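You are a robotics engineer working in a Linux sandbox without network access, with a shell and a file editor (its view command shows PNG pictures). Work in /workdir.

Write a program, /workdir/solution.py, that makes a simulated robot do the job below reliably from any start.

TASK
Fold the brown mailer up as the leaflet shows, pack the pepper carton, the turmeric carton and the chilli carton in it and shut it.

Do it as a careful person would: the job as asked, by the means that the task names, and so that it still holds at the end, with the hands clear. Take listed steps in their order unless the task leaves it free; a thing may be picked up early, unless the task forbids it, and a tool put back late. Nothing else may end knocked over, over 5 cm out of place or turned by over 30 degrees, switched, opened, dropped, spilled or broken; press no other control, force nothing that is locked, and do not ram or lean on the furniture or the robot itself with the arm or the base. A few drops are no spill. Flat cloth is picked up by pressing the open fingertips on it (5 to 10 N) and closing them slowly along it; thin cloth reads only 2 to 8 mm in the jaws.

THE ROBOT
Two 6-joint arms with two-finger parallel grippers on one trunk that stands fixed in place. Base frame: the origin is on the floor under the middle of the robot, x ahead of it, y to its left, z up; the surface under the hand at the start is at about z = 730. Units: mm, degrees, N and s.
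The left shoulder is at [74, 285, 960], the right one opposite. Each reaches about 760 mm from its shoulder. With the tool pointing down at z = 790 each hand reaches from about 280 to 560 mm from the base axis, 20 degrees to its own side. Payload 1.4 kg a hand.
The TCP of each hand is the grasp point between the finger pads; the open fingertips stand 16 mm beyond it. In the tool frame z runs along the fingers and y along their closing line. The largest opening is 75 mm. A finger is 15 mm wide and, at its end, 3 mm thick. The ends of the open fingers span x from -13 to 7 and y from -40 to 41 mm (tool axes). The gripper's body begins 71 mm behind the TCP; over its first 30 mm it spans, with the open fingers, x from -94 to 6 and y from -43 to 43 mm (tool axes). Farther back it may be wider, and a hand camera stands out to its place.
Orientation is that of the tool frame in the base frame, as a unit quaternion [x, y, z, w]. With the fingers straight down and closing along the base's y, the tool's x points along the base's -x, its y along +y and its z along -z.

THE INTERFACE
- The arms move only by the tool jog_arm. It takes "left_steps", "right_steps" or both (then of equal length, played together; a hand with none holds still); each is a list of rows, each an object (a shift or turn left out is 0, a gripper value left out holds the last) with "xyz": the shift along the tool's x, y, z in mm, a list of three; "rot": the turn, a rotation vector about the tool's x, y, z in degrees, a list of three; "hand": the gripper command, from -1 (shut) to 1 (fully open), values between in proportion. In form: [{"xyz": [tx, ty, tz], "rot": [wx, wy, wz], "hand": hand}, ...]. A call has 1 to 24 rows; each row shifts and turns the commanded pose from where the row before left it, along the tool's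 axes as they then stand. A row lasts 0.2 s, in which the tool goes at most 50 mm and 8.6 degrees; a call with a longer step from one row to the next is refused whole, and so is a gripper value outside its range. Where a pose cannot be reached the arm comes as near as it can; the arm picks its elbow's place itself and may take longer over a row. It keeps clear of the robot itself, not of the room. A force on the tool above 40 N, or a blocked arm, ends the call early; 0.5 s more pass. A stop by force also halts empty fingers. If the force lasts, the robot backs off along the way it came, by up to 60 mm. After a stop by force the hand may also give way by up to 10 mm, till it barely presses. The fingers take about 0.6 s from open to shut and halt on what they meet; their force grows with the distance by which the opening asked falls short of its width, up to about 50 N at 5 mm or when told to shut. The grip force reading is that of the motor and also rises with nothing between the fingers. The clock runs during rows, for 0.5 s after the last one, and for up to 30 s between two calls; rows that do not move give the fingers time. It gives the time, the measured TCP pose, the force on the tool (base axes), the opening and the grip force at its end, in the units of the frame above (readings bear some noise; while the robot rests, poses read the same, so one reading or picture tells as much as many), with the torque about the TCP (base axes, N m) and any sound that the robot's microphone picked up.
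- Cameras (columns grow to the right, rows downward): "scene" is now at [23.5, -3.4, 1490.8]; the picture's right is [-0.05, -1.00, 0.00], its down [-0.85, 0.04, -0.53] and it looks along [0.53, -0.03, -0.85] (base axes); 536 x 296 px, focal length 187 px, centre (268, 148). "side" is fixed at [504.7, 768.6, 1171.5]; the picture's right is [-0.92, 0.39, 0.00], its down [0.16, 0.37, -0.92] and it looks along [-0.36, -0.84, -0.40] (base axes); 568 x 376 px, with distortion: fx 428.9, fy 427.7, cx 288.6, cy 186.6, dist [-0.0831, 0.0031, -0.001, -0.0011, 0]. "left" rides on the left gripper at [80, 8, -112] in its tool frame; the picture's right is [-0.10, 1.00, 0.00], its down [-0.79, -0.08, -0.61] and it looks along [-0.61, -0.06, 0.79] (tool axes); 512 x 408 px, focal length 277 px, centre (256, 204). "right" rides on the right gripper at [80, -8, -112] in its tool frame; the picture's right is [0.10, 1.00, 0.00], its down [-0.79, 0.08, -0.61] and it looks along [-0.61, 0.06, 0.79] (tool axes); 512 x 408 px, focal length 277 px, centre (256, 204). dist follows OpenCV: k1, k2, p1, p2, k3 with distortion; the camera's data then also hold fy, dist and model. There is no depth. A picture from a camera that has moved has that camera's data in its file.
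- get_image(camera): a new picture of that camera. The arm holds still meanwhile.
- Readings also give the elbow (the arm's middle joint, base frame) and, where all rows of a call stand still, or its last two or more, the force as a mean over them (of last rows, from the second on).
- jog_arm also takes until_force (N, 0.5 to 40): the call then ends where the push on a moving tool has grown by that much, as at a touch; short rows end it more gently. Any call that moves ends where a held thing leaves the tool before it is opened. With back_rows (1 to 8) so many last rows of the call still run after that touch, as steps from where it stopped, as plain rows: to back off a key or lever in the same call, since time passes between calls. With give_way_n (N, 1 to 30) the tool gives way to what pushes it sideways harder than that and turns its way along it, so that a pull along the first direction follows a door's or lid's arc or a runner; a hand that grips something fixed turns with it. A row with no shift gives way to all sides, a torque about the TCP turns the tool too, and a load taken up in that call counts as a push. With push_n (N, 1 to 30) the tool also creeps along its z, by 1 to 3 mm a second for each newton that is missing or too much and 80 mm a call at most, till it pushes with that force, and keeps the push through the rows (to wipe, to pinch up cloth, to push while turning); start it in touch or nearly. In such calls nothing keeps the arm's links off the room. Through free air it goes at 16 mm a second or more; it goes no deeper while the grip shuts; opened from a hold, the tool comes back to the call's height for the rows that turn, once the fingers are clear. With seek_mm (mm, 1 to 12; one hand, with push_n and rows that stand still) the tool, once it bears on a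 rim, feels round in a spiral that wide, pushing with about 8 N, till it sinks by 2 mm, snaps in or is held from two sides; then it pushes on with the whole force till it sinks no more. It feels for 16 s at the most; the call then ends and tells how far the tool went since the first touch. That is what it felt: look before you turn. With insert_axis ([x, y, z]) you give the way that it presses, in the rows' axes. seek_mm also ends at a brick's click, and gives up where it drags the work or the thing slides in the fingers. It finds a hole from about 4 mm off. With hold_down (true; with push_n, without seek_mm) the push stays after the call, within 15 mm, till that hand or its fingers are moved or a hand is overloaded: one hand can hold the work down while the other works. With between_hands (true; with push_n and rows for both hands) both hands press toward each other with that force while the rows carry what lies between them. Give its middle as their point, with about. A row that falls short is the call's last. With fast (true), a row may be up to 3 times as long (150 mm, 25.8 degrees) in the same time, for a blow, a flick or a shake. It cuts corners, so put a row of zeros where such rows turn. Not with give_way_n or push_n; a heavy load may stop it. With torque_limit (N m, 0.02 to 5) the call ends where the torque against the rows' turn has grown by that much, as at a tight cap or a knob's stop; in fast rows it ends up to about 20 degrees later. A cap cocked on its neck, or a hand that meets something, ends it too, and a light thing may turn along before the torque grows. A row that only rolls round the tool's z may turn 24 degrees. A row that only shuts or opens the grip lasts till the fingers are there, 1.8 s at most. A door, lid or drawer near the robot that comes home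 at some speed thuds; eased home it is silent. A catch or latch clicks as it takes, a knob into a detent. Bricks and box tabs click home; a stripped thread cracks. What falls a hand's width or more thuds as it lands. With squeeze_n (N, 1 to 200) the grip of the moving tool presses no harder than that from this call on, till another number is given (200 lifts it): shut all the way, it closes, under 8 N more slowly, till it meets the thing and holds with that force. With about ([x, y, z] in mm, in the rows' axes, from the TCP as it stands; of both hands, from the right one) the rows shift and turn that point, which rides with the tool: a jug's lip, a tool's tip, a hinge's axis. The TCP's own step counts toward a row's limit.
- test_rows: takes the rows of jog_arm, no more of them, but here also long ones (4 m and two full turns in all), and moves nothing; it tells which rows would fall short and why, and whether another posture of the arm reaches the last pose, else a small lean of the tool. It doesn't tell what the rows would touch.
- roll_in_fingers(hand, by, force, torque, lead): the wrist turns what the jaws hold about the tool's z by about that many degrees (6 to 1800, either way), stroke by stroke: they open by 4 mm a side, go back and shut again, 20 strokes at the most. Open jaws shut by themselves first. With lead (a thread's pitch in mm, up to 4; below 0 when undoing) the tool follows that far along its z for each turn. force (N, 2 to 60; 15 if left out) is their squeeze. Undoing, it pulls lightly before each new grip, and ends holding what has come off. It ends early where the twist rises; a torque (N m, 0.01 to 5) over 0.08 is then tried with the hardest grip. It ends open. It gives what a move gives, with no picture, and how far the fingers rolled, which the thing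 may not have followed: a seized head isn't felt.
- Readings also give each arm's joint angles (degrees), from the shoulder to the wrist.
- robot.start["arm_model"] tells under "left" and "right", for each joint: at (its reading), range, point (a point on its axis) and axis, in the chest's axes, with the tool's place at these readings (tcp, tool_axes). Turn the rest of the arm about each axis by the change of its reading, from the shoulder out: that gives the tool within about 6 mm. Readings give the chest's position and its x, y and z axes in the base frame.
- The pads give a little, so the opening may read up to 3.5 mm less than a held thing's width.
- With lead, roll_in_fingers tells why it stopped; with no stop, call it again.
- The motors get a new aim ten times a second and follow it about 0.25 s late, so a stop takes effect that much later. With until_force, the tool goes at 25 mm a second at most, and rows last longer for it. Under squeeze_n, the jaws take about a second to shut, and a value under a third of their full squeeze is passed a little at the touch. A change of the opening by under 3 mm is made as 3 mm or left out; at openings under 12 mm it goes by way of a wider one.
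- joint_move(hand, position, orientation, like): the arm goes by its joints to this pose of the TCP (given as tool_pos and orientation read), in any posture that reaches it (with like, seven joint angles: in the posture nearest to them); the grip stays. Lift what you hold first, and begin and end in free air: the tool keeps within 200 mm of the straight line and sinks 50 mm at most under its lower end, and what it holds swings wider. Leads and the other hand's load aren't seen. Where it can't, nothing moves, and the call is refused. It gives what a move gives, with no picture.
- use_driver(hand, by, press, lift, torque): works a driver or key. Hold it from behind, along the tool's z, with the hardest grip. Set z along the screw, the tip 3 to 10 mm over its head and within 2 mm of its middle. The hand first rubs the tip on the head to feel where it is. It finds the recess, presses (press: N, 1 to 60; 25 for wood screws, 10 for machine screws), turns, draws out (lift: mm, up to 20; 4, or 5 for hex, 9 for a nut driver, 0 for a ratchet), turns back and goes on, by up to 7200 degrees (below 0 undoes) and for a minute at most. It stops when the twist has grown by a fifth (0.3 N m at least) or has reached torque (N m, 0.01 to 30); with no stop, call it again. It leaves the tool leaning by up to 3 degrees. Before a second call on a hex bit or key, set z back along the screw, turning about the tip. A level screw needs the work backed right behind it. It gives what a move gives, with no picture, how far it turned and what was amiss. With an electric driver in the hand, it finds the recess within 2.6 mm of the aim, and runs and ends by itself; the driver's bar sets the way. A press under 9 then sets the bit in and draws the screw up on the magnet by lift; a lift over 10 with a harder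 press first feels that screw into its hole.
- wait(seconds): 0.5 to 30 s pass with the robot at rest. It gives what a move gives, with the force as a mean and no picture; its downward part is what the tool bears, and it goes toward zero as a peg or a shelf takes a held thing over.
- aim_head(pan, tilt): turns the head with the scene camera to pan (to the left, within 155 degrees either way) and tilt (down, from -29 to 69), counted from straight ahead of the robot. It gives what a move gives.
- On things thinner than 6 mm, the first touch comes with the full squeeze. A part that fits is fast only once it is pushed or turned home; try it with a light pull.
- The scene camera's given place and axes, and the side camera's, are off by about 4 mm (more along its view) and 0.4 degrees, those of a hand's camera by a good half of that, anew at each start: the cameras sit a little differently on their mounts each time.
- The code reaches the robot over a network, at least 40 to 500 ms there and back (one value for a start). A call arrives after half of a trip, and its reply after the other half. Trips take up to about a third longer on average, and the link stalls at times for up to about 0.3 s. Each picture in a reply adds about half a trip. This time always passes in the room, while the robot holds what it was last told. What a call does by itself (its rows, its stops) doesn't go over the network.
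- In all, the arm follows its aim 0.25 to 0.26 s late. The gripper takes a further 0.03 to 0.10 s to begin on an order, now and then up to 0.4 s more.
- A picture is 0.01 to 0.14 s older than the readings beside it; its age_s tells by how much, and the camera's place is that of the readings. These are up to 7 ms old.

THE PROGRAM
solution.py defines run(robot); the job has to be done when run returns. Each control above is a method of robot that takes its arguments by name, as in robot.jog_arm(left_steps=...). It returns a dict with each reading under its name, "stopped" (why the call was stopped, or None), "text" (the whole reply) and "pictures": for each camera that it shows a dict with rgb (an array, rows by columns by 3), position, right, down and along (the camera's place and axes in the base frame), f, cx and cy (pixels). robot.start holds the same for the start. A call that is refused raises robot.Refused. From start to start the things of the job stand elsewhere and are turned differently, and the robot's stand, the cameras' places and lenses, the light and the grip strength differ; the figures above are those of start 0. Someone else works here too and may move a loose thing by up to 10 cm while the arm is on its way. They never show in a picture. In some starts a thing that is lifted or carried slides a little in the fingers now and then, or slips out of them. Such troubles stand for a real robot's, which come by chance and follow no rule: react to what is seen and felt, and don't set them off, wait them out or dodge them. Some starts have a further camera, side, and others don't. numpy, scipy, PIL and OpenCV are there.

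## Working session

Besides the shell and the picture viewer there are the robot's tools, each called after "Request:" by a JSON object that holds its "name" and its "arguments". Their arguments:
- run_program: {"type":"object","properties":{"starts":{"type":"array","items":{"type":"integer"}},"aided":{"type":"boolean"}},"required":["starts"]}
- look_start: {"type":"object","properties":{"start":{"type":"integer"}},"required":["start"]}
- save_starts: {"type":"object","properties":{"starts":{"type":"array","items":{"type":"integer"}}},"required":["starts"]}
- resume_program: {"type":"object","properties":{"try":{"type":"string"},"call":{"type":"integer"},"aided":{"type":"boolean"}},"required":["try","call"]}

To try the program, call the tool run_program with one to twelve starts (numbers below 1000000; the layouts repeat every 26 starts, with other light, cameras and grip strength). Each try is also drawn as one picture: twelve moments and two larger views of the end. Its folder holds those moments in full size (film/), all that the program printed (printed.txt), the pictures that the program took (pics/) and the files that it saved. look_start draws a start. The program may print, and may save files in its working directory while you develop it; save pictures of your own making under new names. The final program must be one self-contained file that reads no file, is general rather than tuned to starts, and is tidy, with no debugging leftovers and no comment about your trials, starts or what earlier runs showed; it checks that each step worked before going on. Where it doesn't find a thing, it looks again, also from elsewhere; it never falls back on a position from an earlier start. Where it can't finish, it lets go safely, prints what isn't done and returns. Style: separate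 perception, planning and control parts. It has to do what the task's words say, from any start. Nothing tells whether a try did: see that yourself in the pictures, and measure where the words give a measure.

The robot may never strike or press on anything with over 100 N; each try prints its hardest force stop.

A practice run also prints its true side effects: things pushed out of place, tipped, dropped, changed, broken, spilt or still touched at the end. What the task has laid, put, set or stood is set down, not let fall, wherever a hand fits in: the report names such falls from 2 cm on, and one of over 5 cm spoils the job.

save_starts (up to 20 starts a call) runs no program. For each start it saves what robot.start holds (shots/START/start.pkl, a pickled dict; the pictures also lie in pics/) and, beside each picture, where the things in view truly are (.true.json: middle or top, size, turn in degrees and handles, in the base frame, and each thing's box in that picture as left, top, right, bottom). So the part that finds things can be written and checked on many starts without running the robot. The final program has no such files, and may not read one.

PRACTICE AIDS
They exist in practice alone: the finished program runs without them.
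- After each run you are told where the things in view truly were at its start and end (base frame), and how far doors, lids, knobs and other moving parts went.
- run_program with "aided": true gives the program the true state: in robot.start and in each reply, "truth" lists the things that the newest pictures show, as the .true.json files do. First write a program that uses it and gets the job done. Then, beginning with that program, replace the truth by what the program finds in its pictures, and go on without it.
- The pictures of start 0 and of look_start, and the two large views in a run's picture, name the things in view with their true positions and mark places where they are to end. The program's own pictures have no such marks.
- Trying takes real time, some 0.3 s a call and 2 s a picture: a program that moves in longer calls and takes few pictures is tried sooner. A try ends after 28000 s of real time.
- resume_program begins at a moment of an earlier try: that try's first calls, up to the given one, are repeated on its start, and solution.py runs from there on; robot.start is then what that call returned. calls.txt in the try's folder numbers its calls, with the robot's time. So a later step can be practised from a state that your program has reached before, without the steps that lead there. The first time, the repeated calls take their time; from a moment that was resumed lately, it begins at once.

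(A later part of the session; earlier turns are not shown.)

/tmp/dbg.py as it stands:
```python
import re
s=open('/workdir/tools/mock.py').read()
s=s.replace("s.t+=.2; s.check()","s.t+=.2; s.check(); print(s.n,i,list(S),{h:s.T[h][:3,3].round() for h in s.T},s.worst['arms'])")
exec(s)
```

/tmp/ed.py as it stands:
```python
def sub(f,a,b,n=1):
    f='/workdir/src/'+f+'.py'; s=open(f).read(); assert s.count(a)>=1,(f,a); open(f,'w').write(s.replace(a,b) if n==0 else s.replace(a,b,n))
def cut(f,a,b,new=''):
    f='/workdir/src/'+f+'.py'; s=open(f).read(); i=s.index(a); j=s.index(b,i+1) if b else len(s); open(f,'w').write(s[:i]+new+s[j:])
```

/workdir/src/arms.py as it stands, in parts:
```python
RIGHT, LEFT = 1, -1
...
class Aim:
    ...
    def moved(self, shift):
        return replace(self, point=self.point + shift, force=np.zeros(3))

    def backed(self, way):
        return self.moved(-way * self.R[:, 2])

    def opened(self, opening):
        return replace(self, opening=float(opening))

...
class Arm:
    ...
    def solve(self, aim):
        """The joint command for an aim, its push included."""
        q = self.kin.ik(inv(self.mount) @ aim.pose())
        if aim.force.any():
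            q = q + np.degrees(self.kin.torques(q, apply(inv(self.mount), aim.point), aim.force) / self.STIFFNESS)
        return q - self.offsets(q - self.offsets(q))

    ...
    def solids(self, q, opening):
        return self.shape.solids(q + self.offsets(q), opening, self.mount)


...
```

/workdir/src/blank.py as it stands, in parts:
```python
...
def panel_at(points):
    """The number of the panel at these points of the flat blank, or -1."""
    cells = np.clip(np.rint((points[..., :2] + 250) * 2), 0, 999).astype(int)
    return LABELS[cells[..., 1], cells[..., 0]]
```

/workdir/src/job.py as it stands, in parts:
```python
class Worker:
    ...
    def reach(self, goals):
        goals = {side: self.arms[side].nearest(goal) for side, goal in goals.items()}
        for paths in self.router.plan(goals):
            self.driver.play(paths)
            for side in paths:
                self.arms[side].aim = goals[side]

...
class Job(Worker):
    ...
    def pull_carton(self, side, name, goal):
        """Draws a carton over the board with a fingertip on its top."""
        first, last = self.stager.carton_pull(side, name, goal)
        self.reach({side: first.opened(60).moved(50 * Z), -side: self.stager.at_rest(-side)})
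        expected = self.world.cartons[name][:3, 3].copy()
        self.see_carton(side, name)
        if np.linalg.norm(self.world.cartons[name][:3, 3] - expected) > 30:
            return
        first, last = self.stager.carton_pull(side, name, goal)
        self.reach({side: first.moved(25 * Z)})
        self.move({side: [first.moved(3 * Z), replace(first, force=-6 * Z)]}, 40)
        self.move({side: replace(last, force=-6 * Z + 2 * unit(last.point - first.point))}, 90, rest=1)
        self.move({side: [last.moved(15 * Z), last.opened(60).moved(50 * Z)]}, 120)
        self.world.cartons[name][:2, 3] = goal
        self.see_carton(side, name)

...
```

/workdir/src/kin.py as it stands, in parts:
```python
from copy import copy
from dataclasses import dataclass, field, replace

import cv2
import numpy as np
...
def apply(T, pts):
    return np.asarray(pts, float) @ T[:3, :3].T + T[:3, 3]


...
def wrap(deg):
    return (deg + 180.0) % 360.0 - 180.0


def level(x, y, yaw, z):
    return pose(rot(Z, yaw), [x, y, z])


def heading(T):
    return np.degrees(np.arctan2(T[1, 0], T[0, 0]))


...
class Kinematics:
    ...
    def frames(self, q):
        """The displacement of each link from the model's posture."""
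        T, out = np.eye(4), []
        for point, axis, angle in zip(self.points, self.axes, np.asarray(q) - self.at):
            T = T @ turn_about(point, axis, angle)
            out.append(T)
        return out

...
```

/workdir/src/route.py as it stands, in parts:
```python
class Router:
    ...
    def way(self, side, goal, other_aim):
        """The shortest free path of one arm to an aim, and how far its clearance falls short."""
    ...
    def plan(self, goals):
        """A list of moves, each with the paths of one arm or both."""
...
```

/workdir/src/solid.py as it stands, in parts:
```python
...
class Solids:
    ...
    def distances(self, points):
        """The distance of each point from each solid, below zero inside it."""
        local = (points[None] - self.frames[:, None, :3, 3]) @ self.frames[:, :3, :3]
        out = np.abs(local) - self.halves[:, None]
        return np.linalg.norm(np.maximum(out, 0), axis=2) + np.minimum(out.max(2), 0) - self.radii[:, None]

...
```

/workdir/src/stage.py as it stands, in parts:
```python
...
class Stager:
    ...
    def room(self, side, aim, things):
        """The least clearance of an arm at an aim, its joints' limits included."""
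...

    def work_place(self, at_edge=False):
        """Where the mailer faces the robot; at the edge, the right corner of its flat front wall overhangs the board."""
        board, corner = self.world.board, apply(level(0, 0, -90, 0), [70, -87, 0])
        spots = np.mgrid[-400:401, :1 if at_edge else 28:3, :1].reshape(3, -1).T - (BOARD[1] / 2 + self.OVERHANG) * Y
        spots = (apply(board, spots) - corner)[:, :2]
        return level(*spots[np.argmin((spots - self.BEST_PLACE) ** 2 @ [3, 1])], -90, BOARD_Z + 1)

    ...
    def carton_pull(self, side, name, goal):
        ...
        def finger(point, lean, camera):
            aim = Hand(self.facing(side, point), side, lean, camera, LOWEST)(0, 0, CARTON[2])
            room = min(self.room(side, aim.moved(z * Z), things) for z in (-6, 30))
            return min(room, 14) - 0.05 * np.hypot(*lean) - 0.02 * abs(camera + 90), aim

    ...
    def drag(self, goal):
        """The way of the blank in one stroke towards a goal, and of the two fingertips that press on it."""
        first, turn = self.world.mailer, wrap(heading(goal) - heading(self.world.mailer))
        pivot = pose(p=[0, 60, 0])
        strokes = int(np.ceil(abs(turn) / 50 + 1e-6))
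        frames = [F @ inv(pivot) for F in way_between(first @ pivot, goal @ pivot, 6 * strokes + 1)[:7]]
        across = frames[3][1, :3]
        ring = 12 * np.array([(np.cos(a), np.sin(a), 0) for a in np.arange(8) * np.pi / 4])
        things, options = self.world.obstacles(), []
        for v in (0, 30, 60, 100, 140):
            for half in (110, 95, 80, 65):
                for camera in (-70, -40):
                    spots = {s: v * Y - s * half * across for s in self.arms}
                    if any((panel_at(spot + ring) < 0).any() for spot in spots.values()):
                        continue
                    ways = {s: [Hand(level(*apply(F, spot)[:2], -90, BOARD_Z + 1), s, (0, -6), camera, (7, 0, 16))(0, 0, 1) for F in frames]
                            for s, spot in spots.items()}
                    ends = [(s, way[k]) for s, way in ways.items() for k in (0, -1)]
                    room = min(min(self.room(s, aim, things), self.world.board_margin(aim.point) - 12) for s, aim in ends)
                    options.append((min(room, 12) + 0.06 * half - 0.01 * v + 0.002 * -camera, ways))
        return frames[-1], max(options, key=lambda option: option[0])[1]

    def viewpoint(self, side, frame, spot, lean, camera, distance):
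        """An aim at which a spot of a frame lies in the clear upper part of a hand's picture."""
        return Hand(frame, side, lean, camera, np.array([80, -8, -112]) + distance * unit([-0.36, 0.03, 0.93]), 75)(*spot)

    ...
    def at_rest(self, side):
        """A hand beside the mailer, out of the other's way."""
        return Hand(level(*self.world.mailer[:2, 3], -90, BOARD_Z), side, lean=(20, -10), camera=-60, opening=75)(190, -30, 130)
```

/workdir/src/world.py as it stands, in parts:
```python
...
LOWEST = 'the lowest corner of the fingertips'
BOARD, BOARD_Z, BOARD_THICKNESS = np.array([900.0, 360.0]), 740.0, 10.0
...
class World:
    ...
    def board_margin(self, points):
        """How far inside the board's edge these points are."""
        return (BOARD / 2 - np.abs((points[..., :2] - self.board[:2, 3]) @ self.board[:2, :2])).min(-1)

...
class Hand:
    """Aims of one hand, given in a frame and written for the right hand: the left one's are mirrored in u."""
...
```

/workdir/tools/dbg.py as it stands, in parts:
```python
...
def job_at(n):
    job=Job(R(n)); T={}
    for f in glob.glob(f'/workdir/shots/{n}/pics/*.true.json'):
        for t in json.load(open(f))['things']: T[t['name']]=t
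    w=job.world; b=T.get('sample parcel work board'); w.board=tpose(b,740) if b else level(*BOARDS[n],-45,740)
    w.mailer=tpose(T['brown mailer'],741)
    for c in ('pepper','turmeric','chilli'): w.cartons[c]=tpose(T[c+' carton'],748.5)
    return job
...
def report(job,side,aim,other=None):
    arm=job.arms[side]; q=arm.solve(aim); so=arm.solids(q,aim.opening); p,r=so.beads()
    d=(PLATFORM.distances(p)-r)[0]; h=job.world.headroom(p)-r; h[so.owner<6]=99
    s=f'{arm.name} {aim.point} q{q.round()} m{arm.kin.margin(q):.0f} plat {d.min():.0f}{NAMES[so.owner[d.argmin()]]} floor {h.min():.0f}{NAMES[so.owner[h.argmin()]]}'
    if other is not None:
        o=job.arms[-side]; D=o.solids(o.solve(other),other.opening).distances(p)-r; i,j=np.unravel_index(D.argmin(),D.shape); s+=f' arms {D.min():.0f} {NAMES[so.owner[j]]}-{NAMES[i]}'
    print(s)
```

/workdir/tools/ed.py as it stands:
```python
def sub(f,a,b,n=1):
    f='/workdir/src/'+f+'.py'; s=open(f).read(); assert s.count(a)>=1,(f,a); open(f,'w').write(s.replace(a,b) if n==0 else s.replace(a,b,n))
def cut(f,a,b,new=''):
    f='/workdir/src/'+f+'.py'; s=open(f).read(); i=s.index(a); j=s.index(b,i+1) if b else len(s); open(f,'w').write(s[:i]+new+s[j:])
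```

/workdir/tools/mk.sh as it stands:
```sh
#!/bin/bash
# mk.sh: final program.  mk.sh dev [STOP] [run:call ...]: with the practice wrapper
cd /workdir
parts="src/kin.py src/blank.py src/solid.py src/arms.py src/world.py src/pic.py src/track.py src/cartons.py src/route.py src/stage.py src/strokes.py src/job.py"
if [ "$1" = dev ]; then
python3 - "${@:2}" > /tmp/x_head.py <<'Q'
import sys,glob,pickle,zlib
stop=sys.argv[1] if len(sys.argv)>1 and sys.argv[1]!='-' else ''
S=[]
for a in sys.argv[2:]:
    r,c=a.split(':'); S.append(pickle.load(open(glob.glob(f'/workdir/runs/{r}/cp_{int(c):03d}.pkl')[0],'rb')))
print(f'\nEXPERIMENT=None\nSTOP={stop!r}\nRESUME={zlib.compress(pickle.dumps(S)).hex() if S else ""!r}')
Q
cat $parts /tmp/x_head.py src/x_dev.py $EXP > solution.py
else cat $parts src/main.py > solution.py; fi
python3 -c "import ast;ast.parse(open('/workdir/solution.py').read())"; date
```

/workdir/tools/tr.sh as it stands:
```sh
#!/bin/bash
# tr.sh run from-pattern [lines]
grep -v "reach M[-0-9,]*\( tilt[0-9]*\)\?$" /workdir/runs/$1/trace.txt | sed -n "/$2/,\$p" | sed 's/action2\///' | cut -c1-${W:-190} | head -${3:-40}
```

```bash
cd /workdir/tools && python3 - <<'Q'
from ed import *
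sub('stage',"room = min(self.room(side, aim.moved(z * Z), things) for z in (-6, 30))","room = min(self.room(side, way, things) for way in (aim.moved(-6 * Z), aim.opened(60).backed(55)))")
sub('job',"first.opened(60).moved(50 * Z)","first.opened(60).backed(55)")
sub('job',"self.reach({side: first.moved(25 * Z)})","self.reach({side: first.backed(28)})")
sub('job',"last.opened(60).moved(50 * Z)","last.opened(60).backed(55)")
sub('job','''        for paths in self.router.plan(goals):
''','''        try:
            moves = self.router.plan(goals)
        except NoWay:
            if len(goals) < 2:
                raise
            self.reach({RIGHT: self.stager.at_rest(RIGHT)})
            moves = self.router.plan(goals)
        for paths in moves:
''')
Q
cd ..; tools/mk.sh dev; (START=5,10,14,21 python3 tools/mock.py 2>&1 | cut -c1-170 | uniq > /tmp/m1 &  START=6,18,20,13 python3 tools/mock.py 2>&1 | cut -c1-170 | uniq > /tmp/m2; wait); cat /tmp/m1 /tmp/m2
```

```text
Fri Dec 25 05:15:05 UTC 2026
######## start 5
   3s survey/reach      !!lm=4j4
    TROUBLE no free way (12 mm short)
While laying the blank straight: no free way (12 mm short).
    TROUBLE no free way (12 mm short)
While laying the blank straight: no free way (12 mm short).
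    TROUBLE no free way (12 mm short)
While laying the blank straight: no free way (12 mm short).
    TROUBLE no free way (12 mm short)
While laying the blank straight: no free way (12 mm short).
    TROUBLE no free way (12 mm short)
While laying the blank straight: no free way (12 mm short).
    TROUBLE no free way (12 mm short)
While laying the blank straight: no free way (12 mm short).
    TROUBLE no free way (12 mm short)
While laying the blank straight: no free way (12 mm short).
CRASH ensure:1689 < ensure:2106 < lay_blank:1723 < fold_front:1742 < action2:2100 < ensure:1684 Failure('laying the blank straight')
cpu 26
######## start 10
 130s fold_back/press    !!lfloor=-2
 158s go_to_view/reach    !!rm=2j4
ALL DONE 467.79999999998785
cpu 31
######## start 14
  40s lay_blank/drag    !!arms=14body
 121s fold_back/press    !!lfloor=-2
 148s go_to_view/reach    !!rm=2j4
 340s work/pack         !!rm=2j3
ALL DONE 455.29999999998853
cpu 23
######## start 21
 121s fold_back/press    !!lfloor=-2
 148s go_to_view/reach    !!rm=3j4
ALL DONE 457.0999999999884
cpu 26
######## start 6
    TROUBLE no free way (33 mm short)
While laying the blank straight: no free way (33 mm short).
    TROUBLE no free way (33 mm short)
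While laying the blank straight: no free way (33 mm short).
    TROUBLE no free way (33 mm short)
While laying the blank straight: no free way (33 mm short).
    TROUBLE no free way (33 mm short)
While laying the blank straight: no free way (33 mm short).
    TROUBLE no free way (33 mm short)
While laying the blank straight: no free way (33 mm short).
    TROUBLE no free way (33 mm short)
While laying the blank straight: no free way (33 mm short).
    TROUBLE no free way (33 mm short)
While laying the blank straight: no free way (33 mm short).
    TROUBLE no free way (33 mm short)
While laying the blank straight: no free way (33 mm short).
CRASH ensure:1689 < ensure:2106 < lay_blank:1723 < fold_front:1742 < action2:2100 < ensure:1684 Failure('laying the blank straight')
cpu 27
######## start 18
  35s drag/reach        !!rm=4j3
ALL DONE 475.49999999998766
cpu 33
######## start 20
    TROUBLE no free way (35 mm short)
While laying the blank straight: no free way (35 mm short).
    TROUBLE no free way (35 mm short)
While laying the blank straight: no free way (35 mm short).
    TROUBLE no free way (35 mm short)
While laying the blank straight: no free way (35 mm short).
    TROUBLE no free way (35 mm short)
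While laying the blank straight: no free way (35 mm short).
    TROUBLE no free way (35 mm short)
While laying the blank straight: no free way (35 mm short).
    TROUBLE no free way (35 mm short)
While laying the blank straight: no free way (35 mm short).
    TROUBLE no free way (35 mm short)
While laying the blank straight: no free way (35 mm short).
    TROUBLE no free way (35 mm short)
While laying the blank straight: no free way (35 mm short).
CRASH ensure:1689 < ensure:2106 < lay_blank:1723 < fold_front:1742 < action2:2100 < ensure:1684 Failure('laying the blank straight')
cpu 30
######## start 13
 129s fold_back/press    !!lfloor=-2
 156s go_to_view/reach    !!rm=2j4
ALL DONE 464.699999999988
cpu 32
```

```bash
cd /workdir/tools && python3 - <<'Q'
from dbg import *
for n in (5,6,20,14):
    job=job_at(n); job.world.cartons={}
    print(n)
    for rep in range(2):
        end,ways=job.stager.drag(job.stager.work_place(True))
        for k in (0,-1):
            for s in ways: report(job,s,ways[s][k].moved(21*Z),ways[-s][k].moved(21*Z))
        job.world.mailer=end
        if abs(wrap(heading(end)+90))<1: break
Q
```

```text
5
right [484.5 -42.4 763. ] q[31. 72. 35. 67. 93. 11.] m13 plat 189fore floor 62f3 arms 68 j5-j5
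left [422.9 168.8 763. ] q[21. 42. 93. 39. 92.  1.] m49 plat 168cam floor 62f3 arms 68 j5-j5
right [406.3 -49.3 763. ] q[36. 51. 77. 47. 93. 15.] m41 plat 152cam floor 62f3 arms 70 j5-j5
left [467.9 161.9 763. ] q[20. 51. 77. 47. 92. -1.] m41 plat 213cam floor 62f3 arms 70 j5-j5
right [434.2 -36.6 763. ] q[35. 58. 63. 54. 93. 15.] m34 plat 179cam floor 62f3 arms 1 j5-j5
left [389.4 117.  763. ] q[29. 41. 96. 38. 93.  9.] m50 plat 135cam floor 62f3 arms 0 j5-j5
right [376.  -22.4 763. ] q[41. 49. 80. 46. 94. 20.] m42 plat 122cam floor 62f3 arms 3 j5-j5
left [420.8 131.2 763. ] q[26. 45. 89. 41. 93.  5.] m47 plat 166cam floor 62f3 arms 3 j5-j5
6
right [496.9 -55.1 763. ] q[29. 75. 29. 70. 93.  9.] m7 plat 183fore floor 62f3 arms -20 j5-j5
left [447.1  65.1 763. ] q[31. 57. 66. 52. 93. 11.] m36 plat 192cam floor 62f3 arms -20 j5-j5
right [373.5  -5.6 763. ] q[42. 51. 76. 48. 94. 22.] m40 plat 119cam floor 62f3 arms -22 j5-motor
left [423.3 114.5 763. ] q[27. 47. 85. 43. 93.  7.] m45 plat 169cam floor 62f3 arms -21 motor-j5
20
right [477.9 -43.1 763. ] q[32. 69. 41. 64. 93. 11.] m19 plat 197fore floor 62f3 arms -22 j5-j5
left [428.1  77.1 763. ] q[31. 51. 76. 47. 93. 11.] m41 plat 173cam floor 62f3 arms -22 j5-j5
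right [372.2 -11.3 763. ] q[42. 50. 78. 47. 94. 22.] m41 plat 118cam floor 62f3 arms -21 j5-motor
left [422.  108.8 763. ] q[28. 47. 85. 43. 93.  8.] m45 plat 167cam floor 62f3 arms -21 motor-j5
14
right [ 475.3 -170.1  763. ] q[18. 52. 75. 47. 92. -2.] m41 plat 220cam floor 62f3 arms 70 j5-j5
left [407.3  39.1 763. ] q[37. 52. 74. 49. 94. 16.] m39 plat 153cam floor 62f3 arms 70 j5-j5
right [ 378.2 -168.   763. ] q[ 23.  35. 107.  33.  92.   3.] m48 plat 124cam floor 62f3 arms 65 j5-j5
left [446.2  41.2 763. ] q[34. 60. 59. 56. 93. 14.] m32 plat 191cam floor 62f3 arms 65 j5-j5
right [ 502.8 -126.8  763. ] q[ 25.  62.  57.  56.  93. -25.] m32 plat 226fore floor 62f3 arms 29 j5-j5
left [434.8  82.4 763. ] q[ 33.  52.  75.  48.  93. -17.] m40 plat 204cam floor 62f3 arms 29 j5-j5
right [ 428.4 -159.2  763. ] q[ 25.  43.  92.  39.  93. -25.] m49 plat 198cam floor 62f3 arms 28 j5-j5
left [496.4  50.1 763. ] q[ 33.  76.  29.  71.  93. -17.] m7 plat 177fore floor 62f3 arms 28 j5-j5
```

```bash
cd /workdir/tools && python3 - <<'Q'
from ed import *
cut('stage',"        for v in (0, 30, 60, 100, 140):","    def viewpoint",'''        for v, half, left, camera in product((0, 30, 60, 100, 140), (110, 90, 70), (0, 25, 50), (-70, -40)):
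            spots = {s: v * Y + (left - s * half) * across for s in self.arms}
            if any((panel_at(spot + ring) < 0).any() for spot in spots.values()):
                continue
            ways = {s: [Hand(level(*apply(F, spot)[:2], -90, BOARD_Z + 1), s, (7, -6), camera, LOWEST)(0, 0, 1) for F in frames]
                    for s, spot in spots.items()}
            ends = [{s: way[k] for s, way in ways.items()} for k in (0, -1)]
            room = [min(self.room(s, aim, things), self.world.board_margin(aim.point) - 14) for end in ends for s, aim in end.items()]
            room += [self.gap(end) - 18 for end in ends]
            options.append((min(*room, 12) + 0.06 * half - 0.01 * (v + left) - 0.002 * camera, ways))
        return frames[-1], max(options, key=lambda option: option[0])[1]

''')
sub('stage','''    def work_place(''','''    def gap(self, aims):
        """How far the arms are apart at these aims."""
        right, left = (self.arms[side].solids(self.arms[side].solve(aims[side]), aims[side].opening) for side in (RIGHT, LEFT))
        beads, sizes = left.beads()
        return (right.distances(beads) - sizes).min()

    def work_place(''')
sub('kin',"from dataclasses import dataclass, field, replace\n","from dataclasses import dataclass, field, replace\nfrom itertools import product\n")
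Q
cd ..; tools/mk.sh dev; (START=5,14,22 python3 tools/mock.py 2>&1 | cut -c1-170 | uniq > /tmp/m1 &  START=6,20,8 python3 tools/mock.py 2>&1 | cut -c1-170 | uniq > /tmp/m2; wait); cat /tmp/m1 /tmp/m2 | grep -v While
```

```text
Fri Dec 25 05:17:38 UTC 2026
######## start 5
   3s survey/reach      !!lm=4j4
 340s pack/reach        !!rm=1j3
ALL DONE 467.9999999999877
cpu 32
######## start 14
 120s fold_back/press    !!lfloor=-2
 147s go_to_view/reach    !!rm=2j4
 339s work/pack         !!rm=2j3
ALL DONE 454.49999999998863
cpu 33
######## start 22
ALL DONE 456.49999999998846
cpu 27
######## start 6
 326s take_carton/reach    !!rm=4j3
 331s work/pack         !!rm=4j3
ALL DONE 463.39999999998827
cpu 36
######## start 20
ALL DONE 458.1999999999883
cpu 33
######## start 8
ALL DONE 459.89999999998827
cpu 31
```

Request:
{"name": "run_program", "arguments": {"starts": [1,6,7,10], "aided": true}}

```text
start 1: the program ran to its end; ended at 293 s after 125 calls; force stops 0; side effects: none; picture: runs/034_start1/film.png
truly, at the start (base frame, mm): brown mailer middle [401.0, 5.0, 741.0], turned -45.0 degrees; pepper carton middle [256.0, 248.0, 748.0], turned -132.0 degrees; brown mailer inside top [404.0, 8.0, 742.0], turned -45.0 degrees; turmeric carton middle [552.0, -187.0, 748.0], turned -11.0 degrees; chilli carton middle [677.0, -146.0, 748.0], turned -64.0 degrees; brown mailer front wall middle [350.0, -46.0, 741.0], turned to 0.0 degrees (shut 90.0, open 0.0); brown mailer right front ear middle [424.0, -117.0, 741.0], turned to -0.0 degrees (shut 90.0, open 0.0); brown mailer left inner wall middle [282.0, 124.0, 741.0], turned to -0.0 degrees (shut 90.0, open 0.0); brown mailer left wall top middle [302.0, 104.0, 741.0], turned to -0.0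 degrees (shut 90.0, open 0.0); brown mailer left outer wall middle [322.0, 84.0, 741.0], turned to 0.0 degrees (shut 90.0, open 0.0); brown mailer left back ear middle [378.0, 128.0, 741.0], turned to 0.0 degrees (shut 90.0, open 0.0); brown mailer left front ear middle [278.0, 28.0, 741.0], turned to -0.0 degrees (shut 90.0, open 0.0); brown mailer left lid wing middle [434.0, 175.0, 741.0], turned to 0.0 degrees (shut 90.0, open 0.0); brown mailer right outer wall middle [480.0, -74.0, 741.0], turned to 0.0 degrees (shut 90.0, open 0.0); brown mailer right wall top middle [500.0, -94.0, 741.0], turned to -0.0 degrees (shut 90.0, open 0.0); brown mailer back wall middle [452.0, 56.0, 741.0], turned to -0.0 degrees (shut 90.0, open 0.0)
truly, at the end (base frame, mm): brown mailer middle [388.0, 15.0, 741.0], turned -93.0 degrees; pepper carton middle [256.0, 248.0, 748.0], turned -132.0 degrees; brown mailer inside top [392.0, 14.0, 742.0], turned -93.0 degrees; turmeric carton middle [612.0, -265.0, 748.0], turned -5.0 degrees; chilli carton middle [677.0, -146.0, 748.0], turned -64.0 degrees; brown mailer right front ear middle [353.0, -67.0, 768.0], turned to 89.5 degrees (shut 90.0, open 0.0); brown mailer right outer wall middle [383.0, -71.0, 767.0], turned to 90.0 degrees (shut 90.0, open 0.0); brown mailer right inner wall middle [383.0, -66.0, 769.0], turned to 100.3 degrees (shut 90.0, open 0.0); brown mailer right wall top middle [383.0, -68.0, 793.0], turned to 78.8 degrees (shut 90.0, open 0.0); brown mailer right back ear middle [419.0, -71.0, 771.0], turned to 89.5 degrees (shut 90.0, open 0.0); brown mailer left front ear middle [362.0, 101.0, 768.0], turned to 85.0 degrees (shut 90.0, open 0.0); brown mailer front wall middle [338.0, 18.0, 766.0],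 turned to 81.6 degrees (shut 90.0, open 0.0); brown mailer left wall top middle [396.0, 155.0, 742.0], turned to 0.9 degrees (shut 90.0, open 0.0); brown mailer right lid wing middle [448.0, -75.0, 838.0], turned to 63.3 degrees (shut 90.0, open 0.0); brown mailer left outer wall middle [394.0, 127.0, 741.0], turned to 0.7 degrees (shut 90.0, open 0.0); brown mailer left inner wall middle [397.0, 182.0, 743.0], turned to 0.8 degrees (shut 90.0, open 0.0)
truly, parts that move: brown mailer front wall turns from 90 (shut) to 0 (open) degrees: 0 at the start, 0 to 145.8 on the way, 81.6 at the end; brown mailer right front ear turns from 90 (shut) to 0 (open) degrees: -0 at the start, -14.3 to 172 on the way, 89.5 at the end; brown mailer left inner wall turns from 90 (shut) to 0 (open) degrees: -0 at the start, -0 to 0.9 on the way, 0.8 at the end; brown mailer left wall top turns from 90 (shut) to 0 (open) degrees: -0 at the start, -0 to 1.4 on the way, 0.9 at the end; brown mailer left outer wall turns from 90 (shut) to 0 (open) degrees: 0 at the start, -0.1 to 7.1 on the way, 0.7 at the end; brown mailer left back ear turns from 90 (shut) to 0 (open) degrees: 0 at the start, -37.3 to 172 on the way, 90.5 at the end; brown mailer left front ear turns from 90 (shut) to 0 (open) degrees: -0 at the start, -4.7 to 172 on the way, 85 at the end; brown mailer left lid wing turns from 90 (shut) to 0 (open) degrees: 0 at the start, -1 to 0.2 on the way, -0.9 at the end
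#0 0s looking for the blank
#11 16s folding the front wall up
#57 114s folding the back wall up
#74 163s folding the ears in
#91 208s folding the ears in
#109 252s rolling the side walls in
While rolling the side walls in: right hand out of reach, approached as far as the arm can.
While looking again: right hand out of reach, approached as far as the arm can.
While looking again: right hand out of reach, approached as far as the arm can.
While looking again: right hand out of reach, approached as far as the arm can.
CRASH recover:1661 < ensure:1693 < ensure:2112 < work:1710 < run:2131 Failure('finding the mailer again')

start 6: the program ran to its end; ended at 255 s after 138 calls; force stops 3, the hardest at 40 N; side effects: none; picture: runs/034_start6/film.png
truly, at the start (base frame, mm): brown mailer middle [472.0, 5.0, 741.0], turned -45.0 degrees; pepper carton middle [269.0, 75.0, 748.0], turned -117.0 degrees; brown mailer inside top [474.0, 8.0, 742.0], turned -45.0 degrees; turmeric carton middle [670.0, -270.0, 748.0], turned 139.0 degrees; chilli carton middle [755.0, -199.0, 748.0], turned -151.0 degrees; brown mailer left front ear middle [349.0, 28.0, 741.0], turned to -0.0 degrees (shut 90.0, open 0.0); brown mailer left wall top middle [372.0, 104.0, 741.0], turned to -0.0 degrees (shut 90.0, open 0.0); brown mailer left inner wall middle [353.0, 124.0, 741.0], turned to -0.0 degrees (shut 90.0, open 0.0); brown mailer left outer wall middle [392.0, 84.0, 741.0], turned to 0.0 degrees (shut 90.0, open 0.0); brown mailer left back ear middle [448.0, 127.0, 741.0], turned to 0.0 degrees (shut 90.0, open 0.0); brown mailer front wall middle [421.0, -46.0, 741.0], turned to 0.0 degrees (shut 90.0, open 0.0); brown mailer right front ear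 middle [495.0, -118.0, 741.0], turned to -0.0 degrees (shut 90.0, open 0.0); brown mailer back wall middle [523.0, 56.0, 741.0], turned to -0.0 degrees (shut 90.0, open 0.0); sample parcel work board middle [520.0, 53.0, 735.0], turned -45.0 degrees; brown mailer left lid wing middle [505.0, 175.0, 741.0], turned to 0.0 degrees (shut 90.0, open 0.0); brown mailer right outer wall middle [551.0, -74.0, 741.0], turned to 0.0 degrees (shut 90.0, open 0.0)
truly, at the end (base frame, mm): brown mailer middle [393.0, 112.0, 742.0], turned -90.0 degrees; pepper carton middle [248.0, 135.0, 748.0], turned -112.0 degrees; brown mailer inside top [397.0, 111.0, 743.0], turned -90.0 degrees; turmeric carton middle [670.0, -270.0, 748.0], turned 139.0 degrees; chilli carton middle [755.0, -199.0, 748.0], turned -151.0 degrees; brown mailer right front ear middle [333.0, 9.0, 762.0], turned to -4.3 degrees (shut 90.0, open 0.0); brown mailer left front ear middle [333.0, 215.0, 762.0], turned to -5.5 degrees (shut 90.0, open 0.0); brown mailer right outer wall middle [392.0, 0.0, 742.0], turned to 0.7 degrees (shut 90.0, open 0.0); brown mailer left outer wall middle [394.0, 224.0, 742.0], turned to 0.1 degrees (shut 90.0, open 0.0); brown mailer right wall top middle [392.0, -29.0, 742.0], turned to 0.7 degrees (shut 90.0, open 0.0); brown mailer left wall top middle [394.0, 252.0, 742.0], turned to -0.1 degrees (shut 90.0, open 0.0); brown mailer right inner wall middle [392.0, -56.0, 743.0], turned to 0.7 degrees (shut 90.0, open 0.0); brown mailer left inner wall middle [394.0, 279.0, 742.0], turned to -0.0 degrees (shut 90.0, open 0.0); brown mailer front wall middle [334.0, 112.0, 764.0], turned to 57.7 degrees (shut 90.0, open 0.0); brown mailer right back ear middle [463.0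, 8.0, 741.0], turned to 1.3 degrees (shut 90.0, open 0.0); brown mailer left back ear middle [464.0, 214.0, 741.0], turned to 0.9 degrees (shut 90.0, open 0.0)
truly, parts that move: brown mailer left front ear turns from 90 (shut) to 0 (open) degrees: -0 at the start, -5.5 to -0 on the way, -5.5 at the end; brown mailer left wall top turns from 90 (shut) to 0 (open) degrees: -0 at the start, -0.1 to 1.5 on the way, -0.1 at the end; brown mailer left inner wall turns from 90 (shut) to 0 (open) degrees: -0 at the start, -0 to 1 on the way, -0 at the end; brown mailer left outer wall turns from 90 (shut) to 0 (open) degrees: 0 at the start, -0.1 to 7.2 on the way, 0.1 at the end; brown mailer left back ear turns from 90 (shut) to 0 (open) degrees: 0 at the start, 0 to 2 on the way, 0.9 at the end; brown mailer front wall turns from 90 (shut) to 0 (open) degrees: 0 at the start, 0 to 146.3 on the way, 57.7 at the end; brown mailer right front ear turns from 90 (shut) to 0 (open) degrees: -0 at the start, -15.2 to 0.1 on the way, -4.3 at the end; brown mailer back wall turns from 90 (shut) to 0 (open) degrees: -0 at the start, -0 to 3.9 on the way, 0.7 at the end
#0 0s looking for the blank
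#11 16s folding the front wall up
#81 135s folding the back wall up
#98 182s folding the back wall up
While folding the back wall up: stopped in row 2 (right hand): the force on the tool passed its limit at 40 N (the readings are from after the stop); the commanded pose is now the measured one.
While looking again: stopped in row 5 (right hand): the force on the tool passed its limit at 40 N (the readings are from after the stop); the commanded pose is now the measured one.
#115 213s folding the back wall up
While folding the back wall up: stopped in row 3 (right hand): the force on the tool passed its limit at 40 N (the readings are from after the stop); the commanded pose is now the measured one.
While looking again: the mailer is not where it was.
CRASH ensure:1695 < ensure:2112 < work:1706 < run:2131 Failure('folding the back wall up')

start 7: the program ran to its end; ended at 343 s after 141 calls; force stops 0; side effects: none; picture: runs/034_start7/film.png
truly, at the start (base frame, mm): brown mailer middle [401.0, -66.0, 741.0], turned -45.0 degrees; pepper carton middle [216.0, 96.0, 748.0], turned 106.0 degrees; brown mailer inside top [404.0, -63.0, 742.0], turned -45.0 degrees; turmeric carton middle [538.0, -317.0, 748.0], turned 134.0 degrees; chilli carton middle [593.0, -133.0, 748.0], turned 124.0 degrees; brown mailer left wall top middle [302.0, 34.0, 741.0], turned to -0.0 degrees (shut 90.0, open 0.0); brown mailer left inner wall middle [282.0, 53.0, 741.0], turned to -0.0 degrees (shut 90.0, open 0.0); brown mailer left outer wall middle [322.0, 13.0, 741.0], turned to 0.0 degrees (shut 90.0, open 0.0); brown mailer left front ear middle [278.0, -42.0, 741.0], turned to -0.0 degrees (shut 90.0, open 0.0); brown mailer left back ear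 middle [378.0, 57.0, 741.0], turned to 0.0 degrees (shut 90.0, open 0.0); brown mailer right front ear middle [424.0, -188.0, 741.0], turned to -0.0 degrees (shut 90.0, open 0.0); brown mailer front wall middle [350.0, -116.0, 741.0], turned to 0.0 degrees (shut 90.0, open 0.0); brown mailer left lid wing middle [434.0, 104.0, 741.0], turned to 0.0 degrees (shut 90.0, open 0.0); brown mailer back wall middle [452.0, -15.0, 741.0], turned to -0.0 degrees (shut 90.0, open 0.0); sample parcel work board middle [449.0, -18.0, 735.0], turned -45.0 degrees; brown mailer right outer wall middle [480.0, -145.0, 741.0], turned to 0.0 degrees (shut 90.0, open 0.0)
truly, at the end (base frame, mm): brown mailer middle [241.0, -14.0, 741.0], turned -137.0 degrees; pepper carton middle [316.0, 311.0, 748.0], turned 149.0 degrees; brown mailer inside top [244.0, -17.0, 742.0], turned -137.0 degrees; turmeric carton middle [538.0, -317.0, 748.0], turned 134.0 degrees; chilli carton middle [634.0, -187.0, 748.0], turned 119.0 degrees; brown mailer right lid wing middle [239.0, -152.0, 823.0], turned to 22.3 degrees (shut 90.0, open 0.0); brown mailer tuck flap middle [340.0, -121.0, 872.0], turned to 0.1 degrees (shut 90.0, open 0.0); brown mailer lid middle [312.0, -91.0, 818.0], turned to 0.8 degrees (shut 90.0, open 0.0); brown mailer right back ear middle [207.0, -128.0, 760.0], turned to 0.0 degrees (shut 90.0, open 0.0); brown mailer left front ear middle [280.0, 96.0, 764.0], turned to -6.9 degrees (shut 90.0, open 0.0); brown mailer front wall middle [205.0, 25.0, 766.0], turned to 74.9 degrees (shut 90.0, open 0.0); brown mailer back wall middle [283.0, -59.0, 762.0], turned to 51.9 degrees (shut 90.0, open 0.0); brown mailer right outer wall middle [159.0, -90.0, 741.0], turned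 to -0.4 degrees (shut 90.0, open 0.0); brown mailer left lid wing middle [384.0, -26.0, 818.0], turned to -1.3 degrees (shut 90.0, open 0.0); brown mailer right front ear middle [129.0, -44.0, 764.0], turned to -5.8 degrees (shut 90.0, open 0.0); brown mailer left outer wall middle [323.0, 62.0, 741.0], turned to -0.1 degrees (shut 90.0, open 0.0)
truly, parts that move: brown mailer left wall top turns from 90 (shut) to 0 (open) degrees: -0 at the start, -0 to 1.5 on the way, 0.1 at the end; brown mailer left inner wall turns from 90 (shut) to 0 (open) degrees: -0 at the start, -0 to 0.9 on the way, 0.8 at the end; brown mailer left outer wall turns from 90 (shut) to 0 (open) degrees: 0 at the start, -0.2 to 7.2 on the way, -0.1 at the end; brown mailer left front ear turns from 90 (shut) to 0 (open) degrees: -0 at the start, -7.2 to -0 on the way, -6.9 at the end; brown mailer left back ear turns from 90 (shut) to 0 (open) degrees: 0 at the start, -2.1 to 4.4 on the way, 0.8 at the end; brown mailer right front ear turns from 90 (shut) to 0 (open) degrees: -0 at the start, -16.8 to -0 on the way, -5.8 at the end; brown mailer front wall turns from 90 (shut) to 0 (open) degrees: 0 at the start, 0 to 146.7 on the way, 74.9 at the end; brown mailer left lid wing turns from 90 (shut) to 0 (open) degrees: 0 at the start, -1.3 to 0 on the way, -1.3 at the end
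#0 0s looking for the blank
#11 17s folding the front wall up
#60 108s folding the back wall up
#77 157s folding the back wall up
#94 226s folding the back wall up
#111 296s folding the ears in
While folding the ears in: no free way (45 mm short).
#121 314s folding the ears in
While folding the ears in: no free way (44 mm short).
#131 328s folding the ears in
While folding the ears in: no free way (44 mm short).
CRASH ensure:1695 < ensure:2112 < work:1708 < run:2131 Failure('folding the ears in')

start 10: the program ran to its end; ended at 146 s after 67 calls; force stops 0; side effects: none; picture: runs/034_start10/film.png
truly, at the start (base frame, mm): brown mailer middle [400.0, 29.0, 741.0], turned -171.0 degrees; pepper carton middle [184.0, 120.0, 748.0], turned -130.0 degrees; brown mailer inside top [400.0, 25.0, 742.0], turned -171.0 degrees; turmeric carton middle [544.0, -255.0, 748.0], turned 122.0 degrees; chilli carton middle [629.0, -329.0, 748.0], turned 107.0 degrees; brown mailer right front ear middle [287.0, 83.0, 741.0], turned to -0.0 degrees (shut 90.0, open 0.0); brown mailer front wall middle [389.0, 100.0, 741.0], turned to 0.0 degrees (shut 90.0, open 0.0); brown mailer right outer wall middle [289.0, 12.0, 741.0], turned to 0.0 degrees (shut 90.0, open 0.0); brown mailer right wall top middle [261.0, 8.0, 741.0], turned to -0.0 degrees (shut 90.0, open 0.0); brown mailer right inner wall middle [234.0, 4.0, 741.0], turned to -0.0 degrees (shut 90.0, open 0.0); brown mailer right back ear middle [308.0, -56.0, 741.0], turned to 0.0 degrees (shut 90.0, open 0.0); brown mailer back wall middle [410.0, -42.0, 741.0], turned to -0.0 degrees (shut 90.0, open 0.0); sample parcel work board middle [449.0, -18.0, 735.0], turned -45.0 degrees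; brown mailer left front ear middle [491.0, 114.0, 741.0], turned to -0.0 degrees (shut 90.0, open 0.0); brown mailer left outer wall middle [510.0, 46.0, 741.0], turned to 0.0 degrees (shut 90.0, open 0.0); brown mailer right lid wing middle [326.0, -128.0, 741.0], turned to 0.0 degrees (shut 90.0, open 0.0)
truly, at the end (base frame, mm): brown mailer middle [280.0, 19.0, 741.0], turned -169.0 degrees; pepper carton middle [175.0, 136.0, 748.0], turned -142.0 degrees; brown mailer inside top [281.0, 15.0, 742.0], turned -169.0 degrees; turmeric carton middle [615.0, -262.0, 748.0], turned 120.0 degrees; chilli carton middle [629.0, -329.0, 748.0], turned 107.0 degrees; brown mailer lid middle [308.0, -121.0, 741.0], turned to 0.0 degrees (shut 90.0, open 0.0); brown mailer front wall middle [266.0, 89.0, 741.0], turned to 0.0 degrees (shut 90.0, open 0.0); brown mailer back wall middle [294.0, -51.0, 741.0], turned to -0.0 degrees (shut 90.0, open 0.0); brown mailer left front ear middle [367.0, 108.0, 741.0], turned to 0.2 degrees (shut 90.0, open 0.0); brown mailer right lid wing middle [214.0, -141.0, 741.0], turned to 0.0 degrees (shut 90.0, open 0.0); brown mailer tuck flap middle [321.0, -187.0, 741.0], turned to 0.0 degrees (shut 90.0, open 0.0); brown mailer right back ear middle [193.0, -70.0, 741.0], turned to 0.0 degrees (shut 90.0, open 0.0); brown mailer left lid wing middle [403.0, -103.0, 741.0], turned to 0.0 degrees (shut 90.0, open 0.0); brown mailer left outer wall middle [390.0, 41.0, 741.0], turned to 0.0 degrees (shut 90.0, open 0.0); brown mailer right front ear middle [165.0, 68.0, 741.0], turned to 0.1 degrees (shut 90.0, open 0.0); brown mailer left back ear middle [395.0, -29.0, 741.0], turned to 0.1 degrees (shut 90.0, open 0.0)
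truly, parts that move: brown mailer right front ear turns from 90 (shut) to 0 (open) degrees: -0 at the start, -0 to 0.1 on the way, 0.1 at the end; brown mailer front wall turns from 90 (shut) to 0 (open) degrees: 0 at the start, -0.1 to 0.2 on the way, 0 at the end; brown mailer right outer wall turns from 90 (shut) to 0 (open) degrees: 0 at the start, 0 to 0 on the way, -0 at the end; brown mailer right wall top turns from 90 (shut) to 0 (open) degrees: -0 at the start, -0 to -0 on the way, 0 at the end; brown mailer right inner wall turns from 90 (shut) to 0 (open) degrees: -0 at the start, -0 to -0 on the way, -0 at the end; brown mailer right back ear turns from 90 (shut) to 0 (open) degrees: 0 at the start, 0 to 0 on the way, 0 at the end; brown mailer back wall turns from 90 (shut) to 0 (open) degrees: -0 at the start, -0 to -0 on the way, -0 at the end; brown mailer left front ear turns from 90 (shut) to 0 (open) degrees: -0 at the start, -0 to 0.2 on the way, 0.2 at the end
#0 0s looking for the blank
#11 16s folding the front wall up
CRASH ensure:1695 < ensure:2112 < lay_blank:1729 < fold_front:1748 < action2:2106 < ensure:1690 Failure('laying the blank straight')
```

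```bash
cd /workdir; W=200 tools/tr.sh 034_start1 "== laying" 200 | grep -v "look[0-9]* [rl] "
```

```text
#18 33s == laying the blank straight
#20 42s drag M368,4,-62 |r [ 12 -76  -1] F[4 3 8] w0 |l [42 98  0] F[ 5 -2  4] w0
#21 43s drag M367,4,-62 |r [ 15 -76  25] F[-0  0 -1] w0 |l [55 91 24] F[-2  1 -2] w0
#24 45s look7 rl 0.14 REJECTED 0.4s
#24 45s look8 rl 0.81 FAR 4.0s dM[ 1.8 -2.6  0.4]
#24 45s == laying the blank straight
#26 57s drag M362,6,-70 |r [ 54 -35  -1] F[3 3 7] w0 |l [ 63 105   0] F[ 3 -3  2] w0
#27 59s drag M362,6,-70 |r [ 56 -32  23] F[-0  0 -2] w0 |l [77 90 24] F[ 1 -1 -0] w0
#30 60s look9 rl 0.81 0.3s dM[ 2.1 -2.9  0. ]
#30 60s == laying the blank straight
#32 69s drag M351,-4,-73 |r [116 -15  -2] F[-1  6  9] w0 |l [ 63 118  -0] F[ 2 -3  1] w0
#33 70s drag M348,-5,-73 |r [115  -9  26] F[-1  4 -1] w0 |l [ 75 102  25] F[ 0 -1 -1] w0
#36 72s look10 rl 0.61 0.3s dM[-0.8 -0.2 -1.4]
#36 72s == laying the blank straight
#38 80s drag M376,-6,-78 |r [121  30  -1] F[ 1 -4  3] w0 |l [ 80 124   0] F[ 2 -3  1] w0
#39 82s drag M376,-6,-78 |r [116  19  25] F[-1  4 -2] w0 |l [ 89 106  26] F[-3  3 -1] w0
#42 84s look11 rl 0.83 0.3s dM[ 2.3 -2.8  0.1]
#42 84s == laying the blank straight
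#44 91s drag M380,4,-88 |r [ 70 -22  -1] F[ 3 -1  5] w0 |l [132  68   0] F[ 1 -3  2] w0
#45 92s drag M380,4,-89 |r [ 74 -18  24] F[-2  4 -2] w0 |l [137  51  24] F[-1 -0 -2] w0
#48 94s look12 rl 0.84 0.3s dM[ 2.2 -1.9  0.6]
#50 100s fold_front/press M380,4,-89 |l [-6 25 -3] F[ 3 -2 14] w0
#51 104s fold_front M381,3,-88 front=43 |r [ 72 -83  27] F[-0 -6 -1] w0
#52 107s fold_front M381,3,-87 front=146 fearR=-14 |r [ 74 -19  16] F[ 1 -5 10] w0
#53 108s fold_front M381,3,-87 front=75 fearR=-4 |r [ 71 -70  37] F[-2  2 -1] w0
#54 110s withdraw/shift M381,4,-88 fearL=-4 |l [10 33 32] F[ 1 -3 -0] w0
#57 114s look13 rl 0.75 1.3s dM[ 2.6 -2.2  0.4] front=75:+0 fearR=-4:+6 fearL=-4:+4
#57 114s == folding the back wall up
#59 122s fold_back/pinch_wall M380,2,-88 front=90 |l [ 41 -48  39] F[ 2 -4  4] w1
#60 124s fold_back M381,4,-88 tilt9 outerL=7 |r [100 149   5] F[-0 -6  1] w0 |l [ 48 -46  48] F[-1  1  4] w1
#61 126s fold_back M381,7,-86 tilt5 front=75 outerL=1 wingR=2 |l [ 40 -48  80] F[-1  1 -2] w30
#63 134s fold_back/press M381,7,-85 back=5 lid=2 wingR=10 |l [ 69 -12  -3] F[ 7 -0 16] w0
#65 141s fold_back M376,3,-88 back=53 wingR=23 |r [ 52 110  49] F[ 0 -8  1] w0
#66 144s fold_back M373,5,-88 |l [133 -14  -2] F[ 6 -1 16] w0
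#67 147s fold_back M369,3,-90 back=118 |r [54  2 57] F[-1  5  0] w0
#68 149s fold_back M368,3,-91 bearL=-13 back=150 bearR=-11 |r [ 54 -14  22] F[ 4 -1 17] w0
#70 158s fold_back M368,3,-91 bearL=-16 back=156 lid=-1 bearR=-16 wingR=17 |r [133  76  47] F[-1 -6  1] w0
#71 159s withdraw/shift M367,6,-91 |l [163 -18  38] F[-0  1 -2] w0
#72 163s go_to_view/reach M367,6,-91 front=65
#74 163s look14 rl 0.83 4.4s dM[ 1.9 -0.9  0.7] front=65:-1 fearR=-4:+7 bearL=-16:+1 fearL=-5:+5 back?=156:-67 lid=0:+1 bearR=-16:+2 wingR=17:+0
#74 163s == folding the ears in
#75 171s pinch_wall/reach M367,6,-91 back=89
#76 174s hold_wall/pinch_wall M375,10,-90 front=89 back=86 |r [ 52 -42  41] F[-0 -0  4] w2
#77 175s fold_ears/hold_wall M376,10,-90 front=92 |r [ 54 -38  40] F[-1 -1 16] w2
#81 179s look15 ll 0.83 0.3s dM[ 1.8 -0.5 -0.2] fearR=-4:+7 fearL=-5:+5
#83 190s fold_ears M376,10,-90 bearL=172 back=68 |l [54 49 31] F[ 2 -2  2] w0
#84 192s fold_ears M376,10,-90 bearL=91 back=71 |l [ 74 -11  74] F[-1  2 -2] w0
#86 201s fold_ears M376,11,-90 fearL=172 |l [ 47 -34  25] F[ 1  4 -0] w0
#87 203s fold_ears M376,11,-90 fearL=91 |l [ 93 -13  73] F[ 0  0 -2] w0
#91 208s look16 ll 0.86 2.4s dM[ 1.4 -1.3  0.4] front=92:+0 fearR=-4:+7 bearL=91:+2 fearL=91:+1 back=71:+0
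#91 208s == folding the ears in
#92 213s withdraw/shift M380,9,-87 front=75 |r [ 91 -42  77] F[-2  1 -2] w30
#94 217s hold_wall/pinch_wall M378,5,-90 front=90 fearL=85 |l [ 55 -45  38] F[ 1 -0  1] w1
#95 218s fold_ears/hold_wall M382,0,-90 back=74 |l [ 51 -42  36] F[ 4 -2 14] w1
#99 224s look17 rr 0.82 0.3s dM[ 1.5 -2.1  0.5] fearR=-4:+7 fearL=85:+7
#101 234s fold_ears M383,0,-89 back=63 bearR=165 wingR=40 |r [56 49 29] F[ 3 -2  1] w0
#102 236s fold_ears M383,0,-89 bearR=86 |r [ 76 -12  72] F[-2  2 -2] w0
#104 245s fold_ears M383,-1,-90 fearR=172 back=67 |r [ 48 -36  25] F[ 1  4 -0] w0
#105 247s fold_ears M383,-1,-90 fearR=91 |r [ 94 -12  75] F[-1  1 -1] w0
#109 252s look18 rr 0.77 2.6s dM[-1.5 -2.3  0.2] front=90:+0 fearR=91:-5 fearL=85:+7 back=67:-1 bearR=86:-4 wingR=39:-21
#109 252s == rolling the side walls in
#111 264s roll_side M383,-1,-90 back=90 |r [138  82  42] F[-0 -6  2] w0
#113 270s roll_side M384,-2,-90 outerR=26 topR=10 innerR=9 |r [166  -7  44] F[ 2  2 -1] w0 |l [ 58 -46  37] F[ 1 -0  5] w1
#114 274s roll_side M384,-2,-90 outerR=90 topR=63 innerR=48 bearR=90 wingR=63 |r [78 -6 38] F[ 2 -2  2] w50
#115 277s roll_side M384,-1,-90 topR=70 innerR=110 |r [60 -5 27] F[ 3 -1  0] w6
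#116 279s withdraw/shift M384,-1,-90 fearR=90 |l [ 89 -46  76] F[-1  2 -2] w30
#117 281s roll_side M383,0,-90 |l [142 -46  88] F[-1  2 -1] w30
#118 282s roll_side M385,12,-91 topR=80 innerR=101 |r [76 -7 25] F[ 6 -2 15] w9
#119 284s roll_side M387,14,-92 topR=83 back=70 innerR=98 |r [75 -7 24] F[ 4 -2 16] w11
#120 285s roll_side M386,15,-92 topR=85 innerR=96 |r [76 -7 24] F[ 5 -2 17] w14
#121 286s roll_side M388,16,-93 |r [75 -8 24] F[ 4 -2 17] w15
#122 288s roll_side M388,16,-93 |r [77 -6 24] F[-1 -2 14] w17
#122 288s TROUBLE right hand out of reach, approached as far as the arm can
#123 290s withdraw/shift M388,15,-93 front=82 topR=79 innerR=100 |r [ 83 -11  20] F[ 0 -1  1] w45
#124 291s withdraw/shift M388,15,-93 |r [ 84 -12  19] F[ 1 -1  0] w45
#125 292s withdraw/shift M388,15,-93 |r [ 84 -12  19] F[ 2 -1  1] w45
```

```bash
cd /workdir && W=170 tools/tr.sh 034_start10 "== clearing" 32 | grep -v "look[0-9]* [rl] "
```

```text
#11 16s == clearing the board
#13 22s cartons turmeric ~1 at[ 544. -255.] d[4.5 3.7 1. ]
#15 26s clear_way/pull_carton M400,29,-171 |r [-98 305  14] F[-1  0  4] w0
#16 27s clear_way/pull_carton M400,29,-171 |r [-178  326   13] F[ 7 -1  7] w0
#17 29s clear_way/pull_carton M400,29,-171 |r [-155  325   64] F[-7  0 -1] w60
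#18 29s cartons turmeric ~1 at[ 616. -262.] d[5.8 2.8 0.8]
#18 29s == laying the blank straight
#20 37s drag M309,8,-170 |r [-29 161   1] F[4 1 1] w0 |l [-47 -60  -1] F[4 1 4] w0
#21 38s drag M309,8,-170 |r [ -8 159  27] F[-3 -2 -1] w0 |l [-37 -58  24] F[ 3  3 -1] w0
#24 40s look7 rl 0.12 REJECTED 0.3s
#24 40s look8 rl 0.82 FAR 3.8s dM[-2.1 -4.3  0.4]
#24 40s == laying the blank straight
#26 52s drag M280,18,-169 |r [-79 109   2] F[3 1 1] w0 |l [ 29 -73  -1] F[ 6 -2  7] w0
#27 53s drag M280,18,-169 |r [-59 109  26] F[-2 -0 -1] w0 |l [ 27 -70  25] F[ 1  0 -2] w0
#30 55s look9 rl 0.14 REJECTED 0.3s
#30 55s look10 rl 0.86 FAR 4.6s dM[-2.5 -4.1  0.6]
#30 55s == laying the blank straight
#33 70s drag M280,19,-169 |r [-91 119   1] F[3 1 1] w0 |l [ 36 -53   0] F[-0 -1  2] w0
#34 71s drag M280,19,-169 |r [-69 117  25] F[ 1 -1 -2] w0 |l [ 43 -60  24] F[ 0 -0 -2] w0
#37 73s look11 rl 0.14 REJECTED 0.3s
#37 73s look12 rl 0.86 FAR 4.3s dM[-1.7 -3.6  0.7]
#37 73s == laying the blank straight
#39 85s drag M280,19,-169 |r [-91 120  -0] F[4 1 1] w0 |l [ 37 -54  -0] F[-1 -2  2] w0
#40 86s drag M280,19,-169 |r [-69 119  26] F[ 1  1 -1] w0 |l [ 44 -60  24] F[ 1  1 -1] w0
#43 88s look13 rl 0.18 REJECTED 0.3s
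#43 88s look14 rl 0.86 FAR 3.7s dM[-1.8 -3.6  0.7]
#43 88s == laying the blank straight
#45 99s drag M280,18,-169 |r [-89 120   1] F[3 1 1] w0 |l [ 37 -53  -0] F[ 1 -1  2] w0
#46 100s drag M280,18,-169 |r [-68 119  26] F[-2 -1 -1] w0 |l [ 43 -60  24] F[ 0 -0 -3] w0
#49 102s look15 rl 0.15 REJECTED 0.3s
#49 102s look16 rl 0.87 FAR 4.0s dM[-1.7 -4.5  0.6]
#49 102s == laying the blank straight
```

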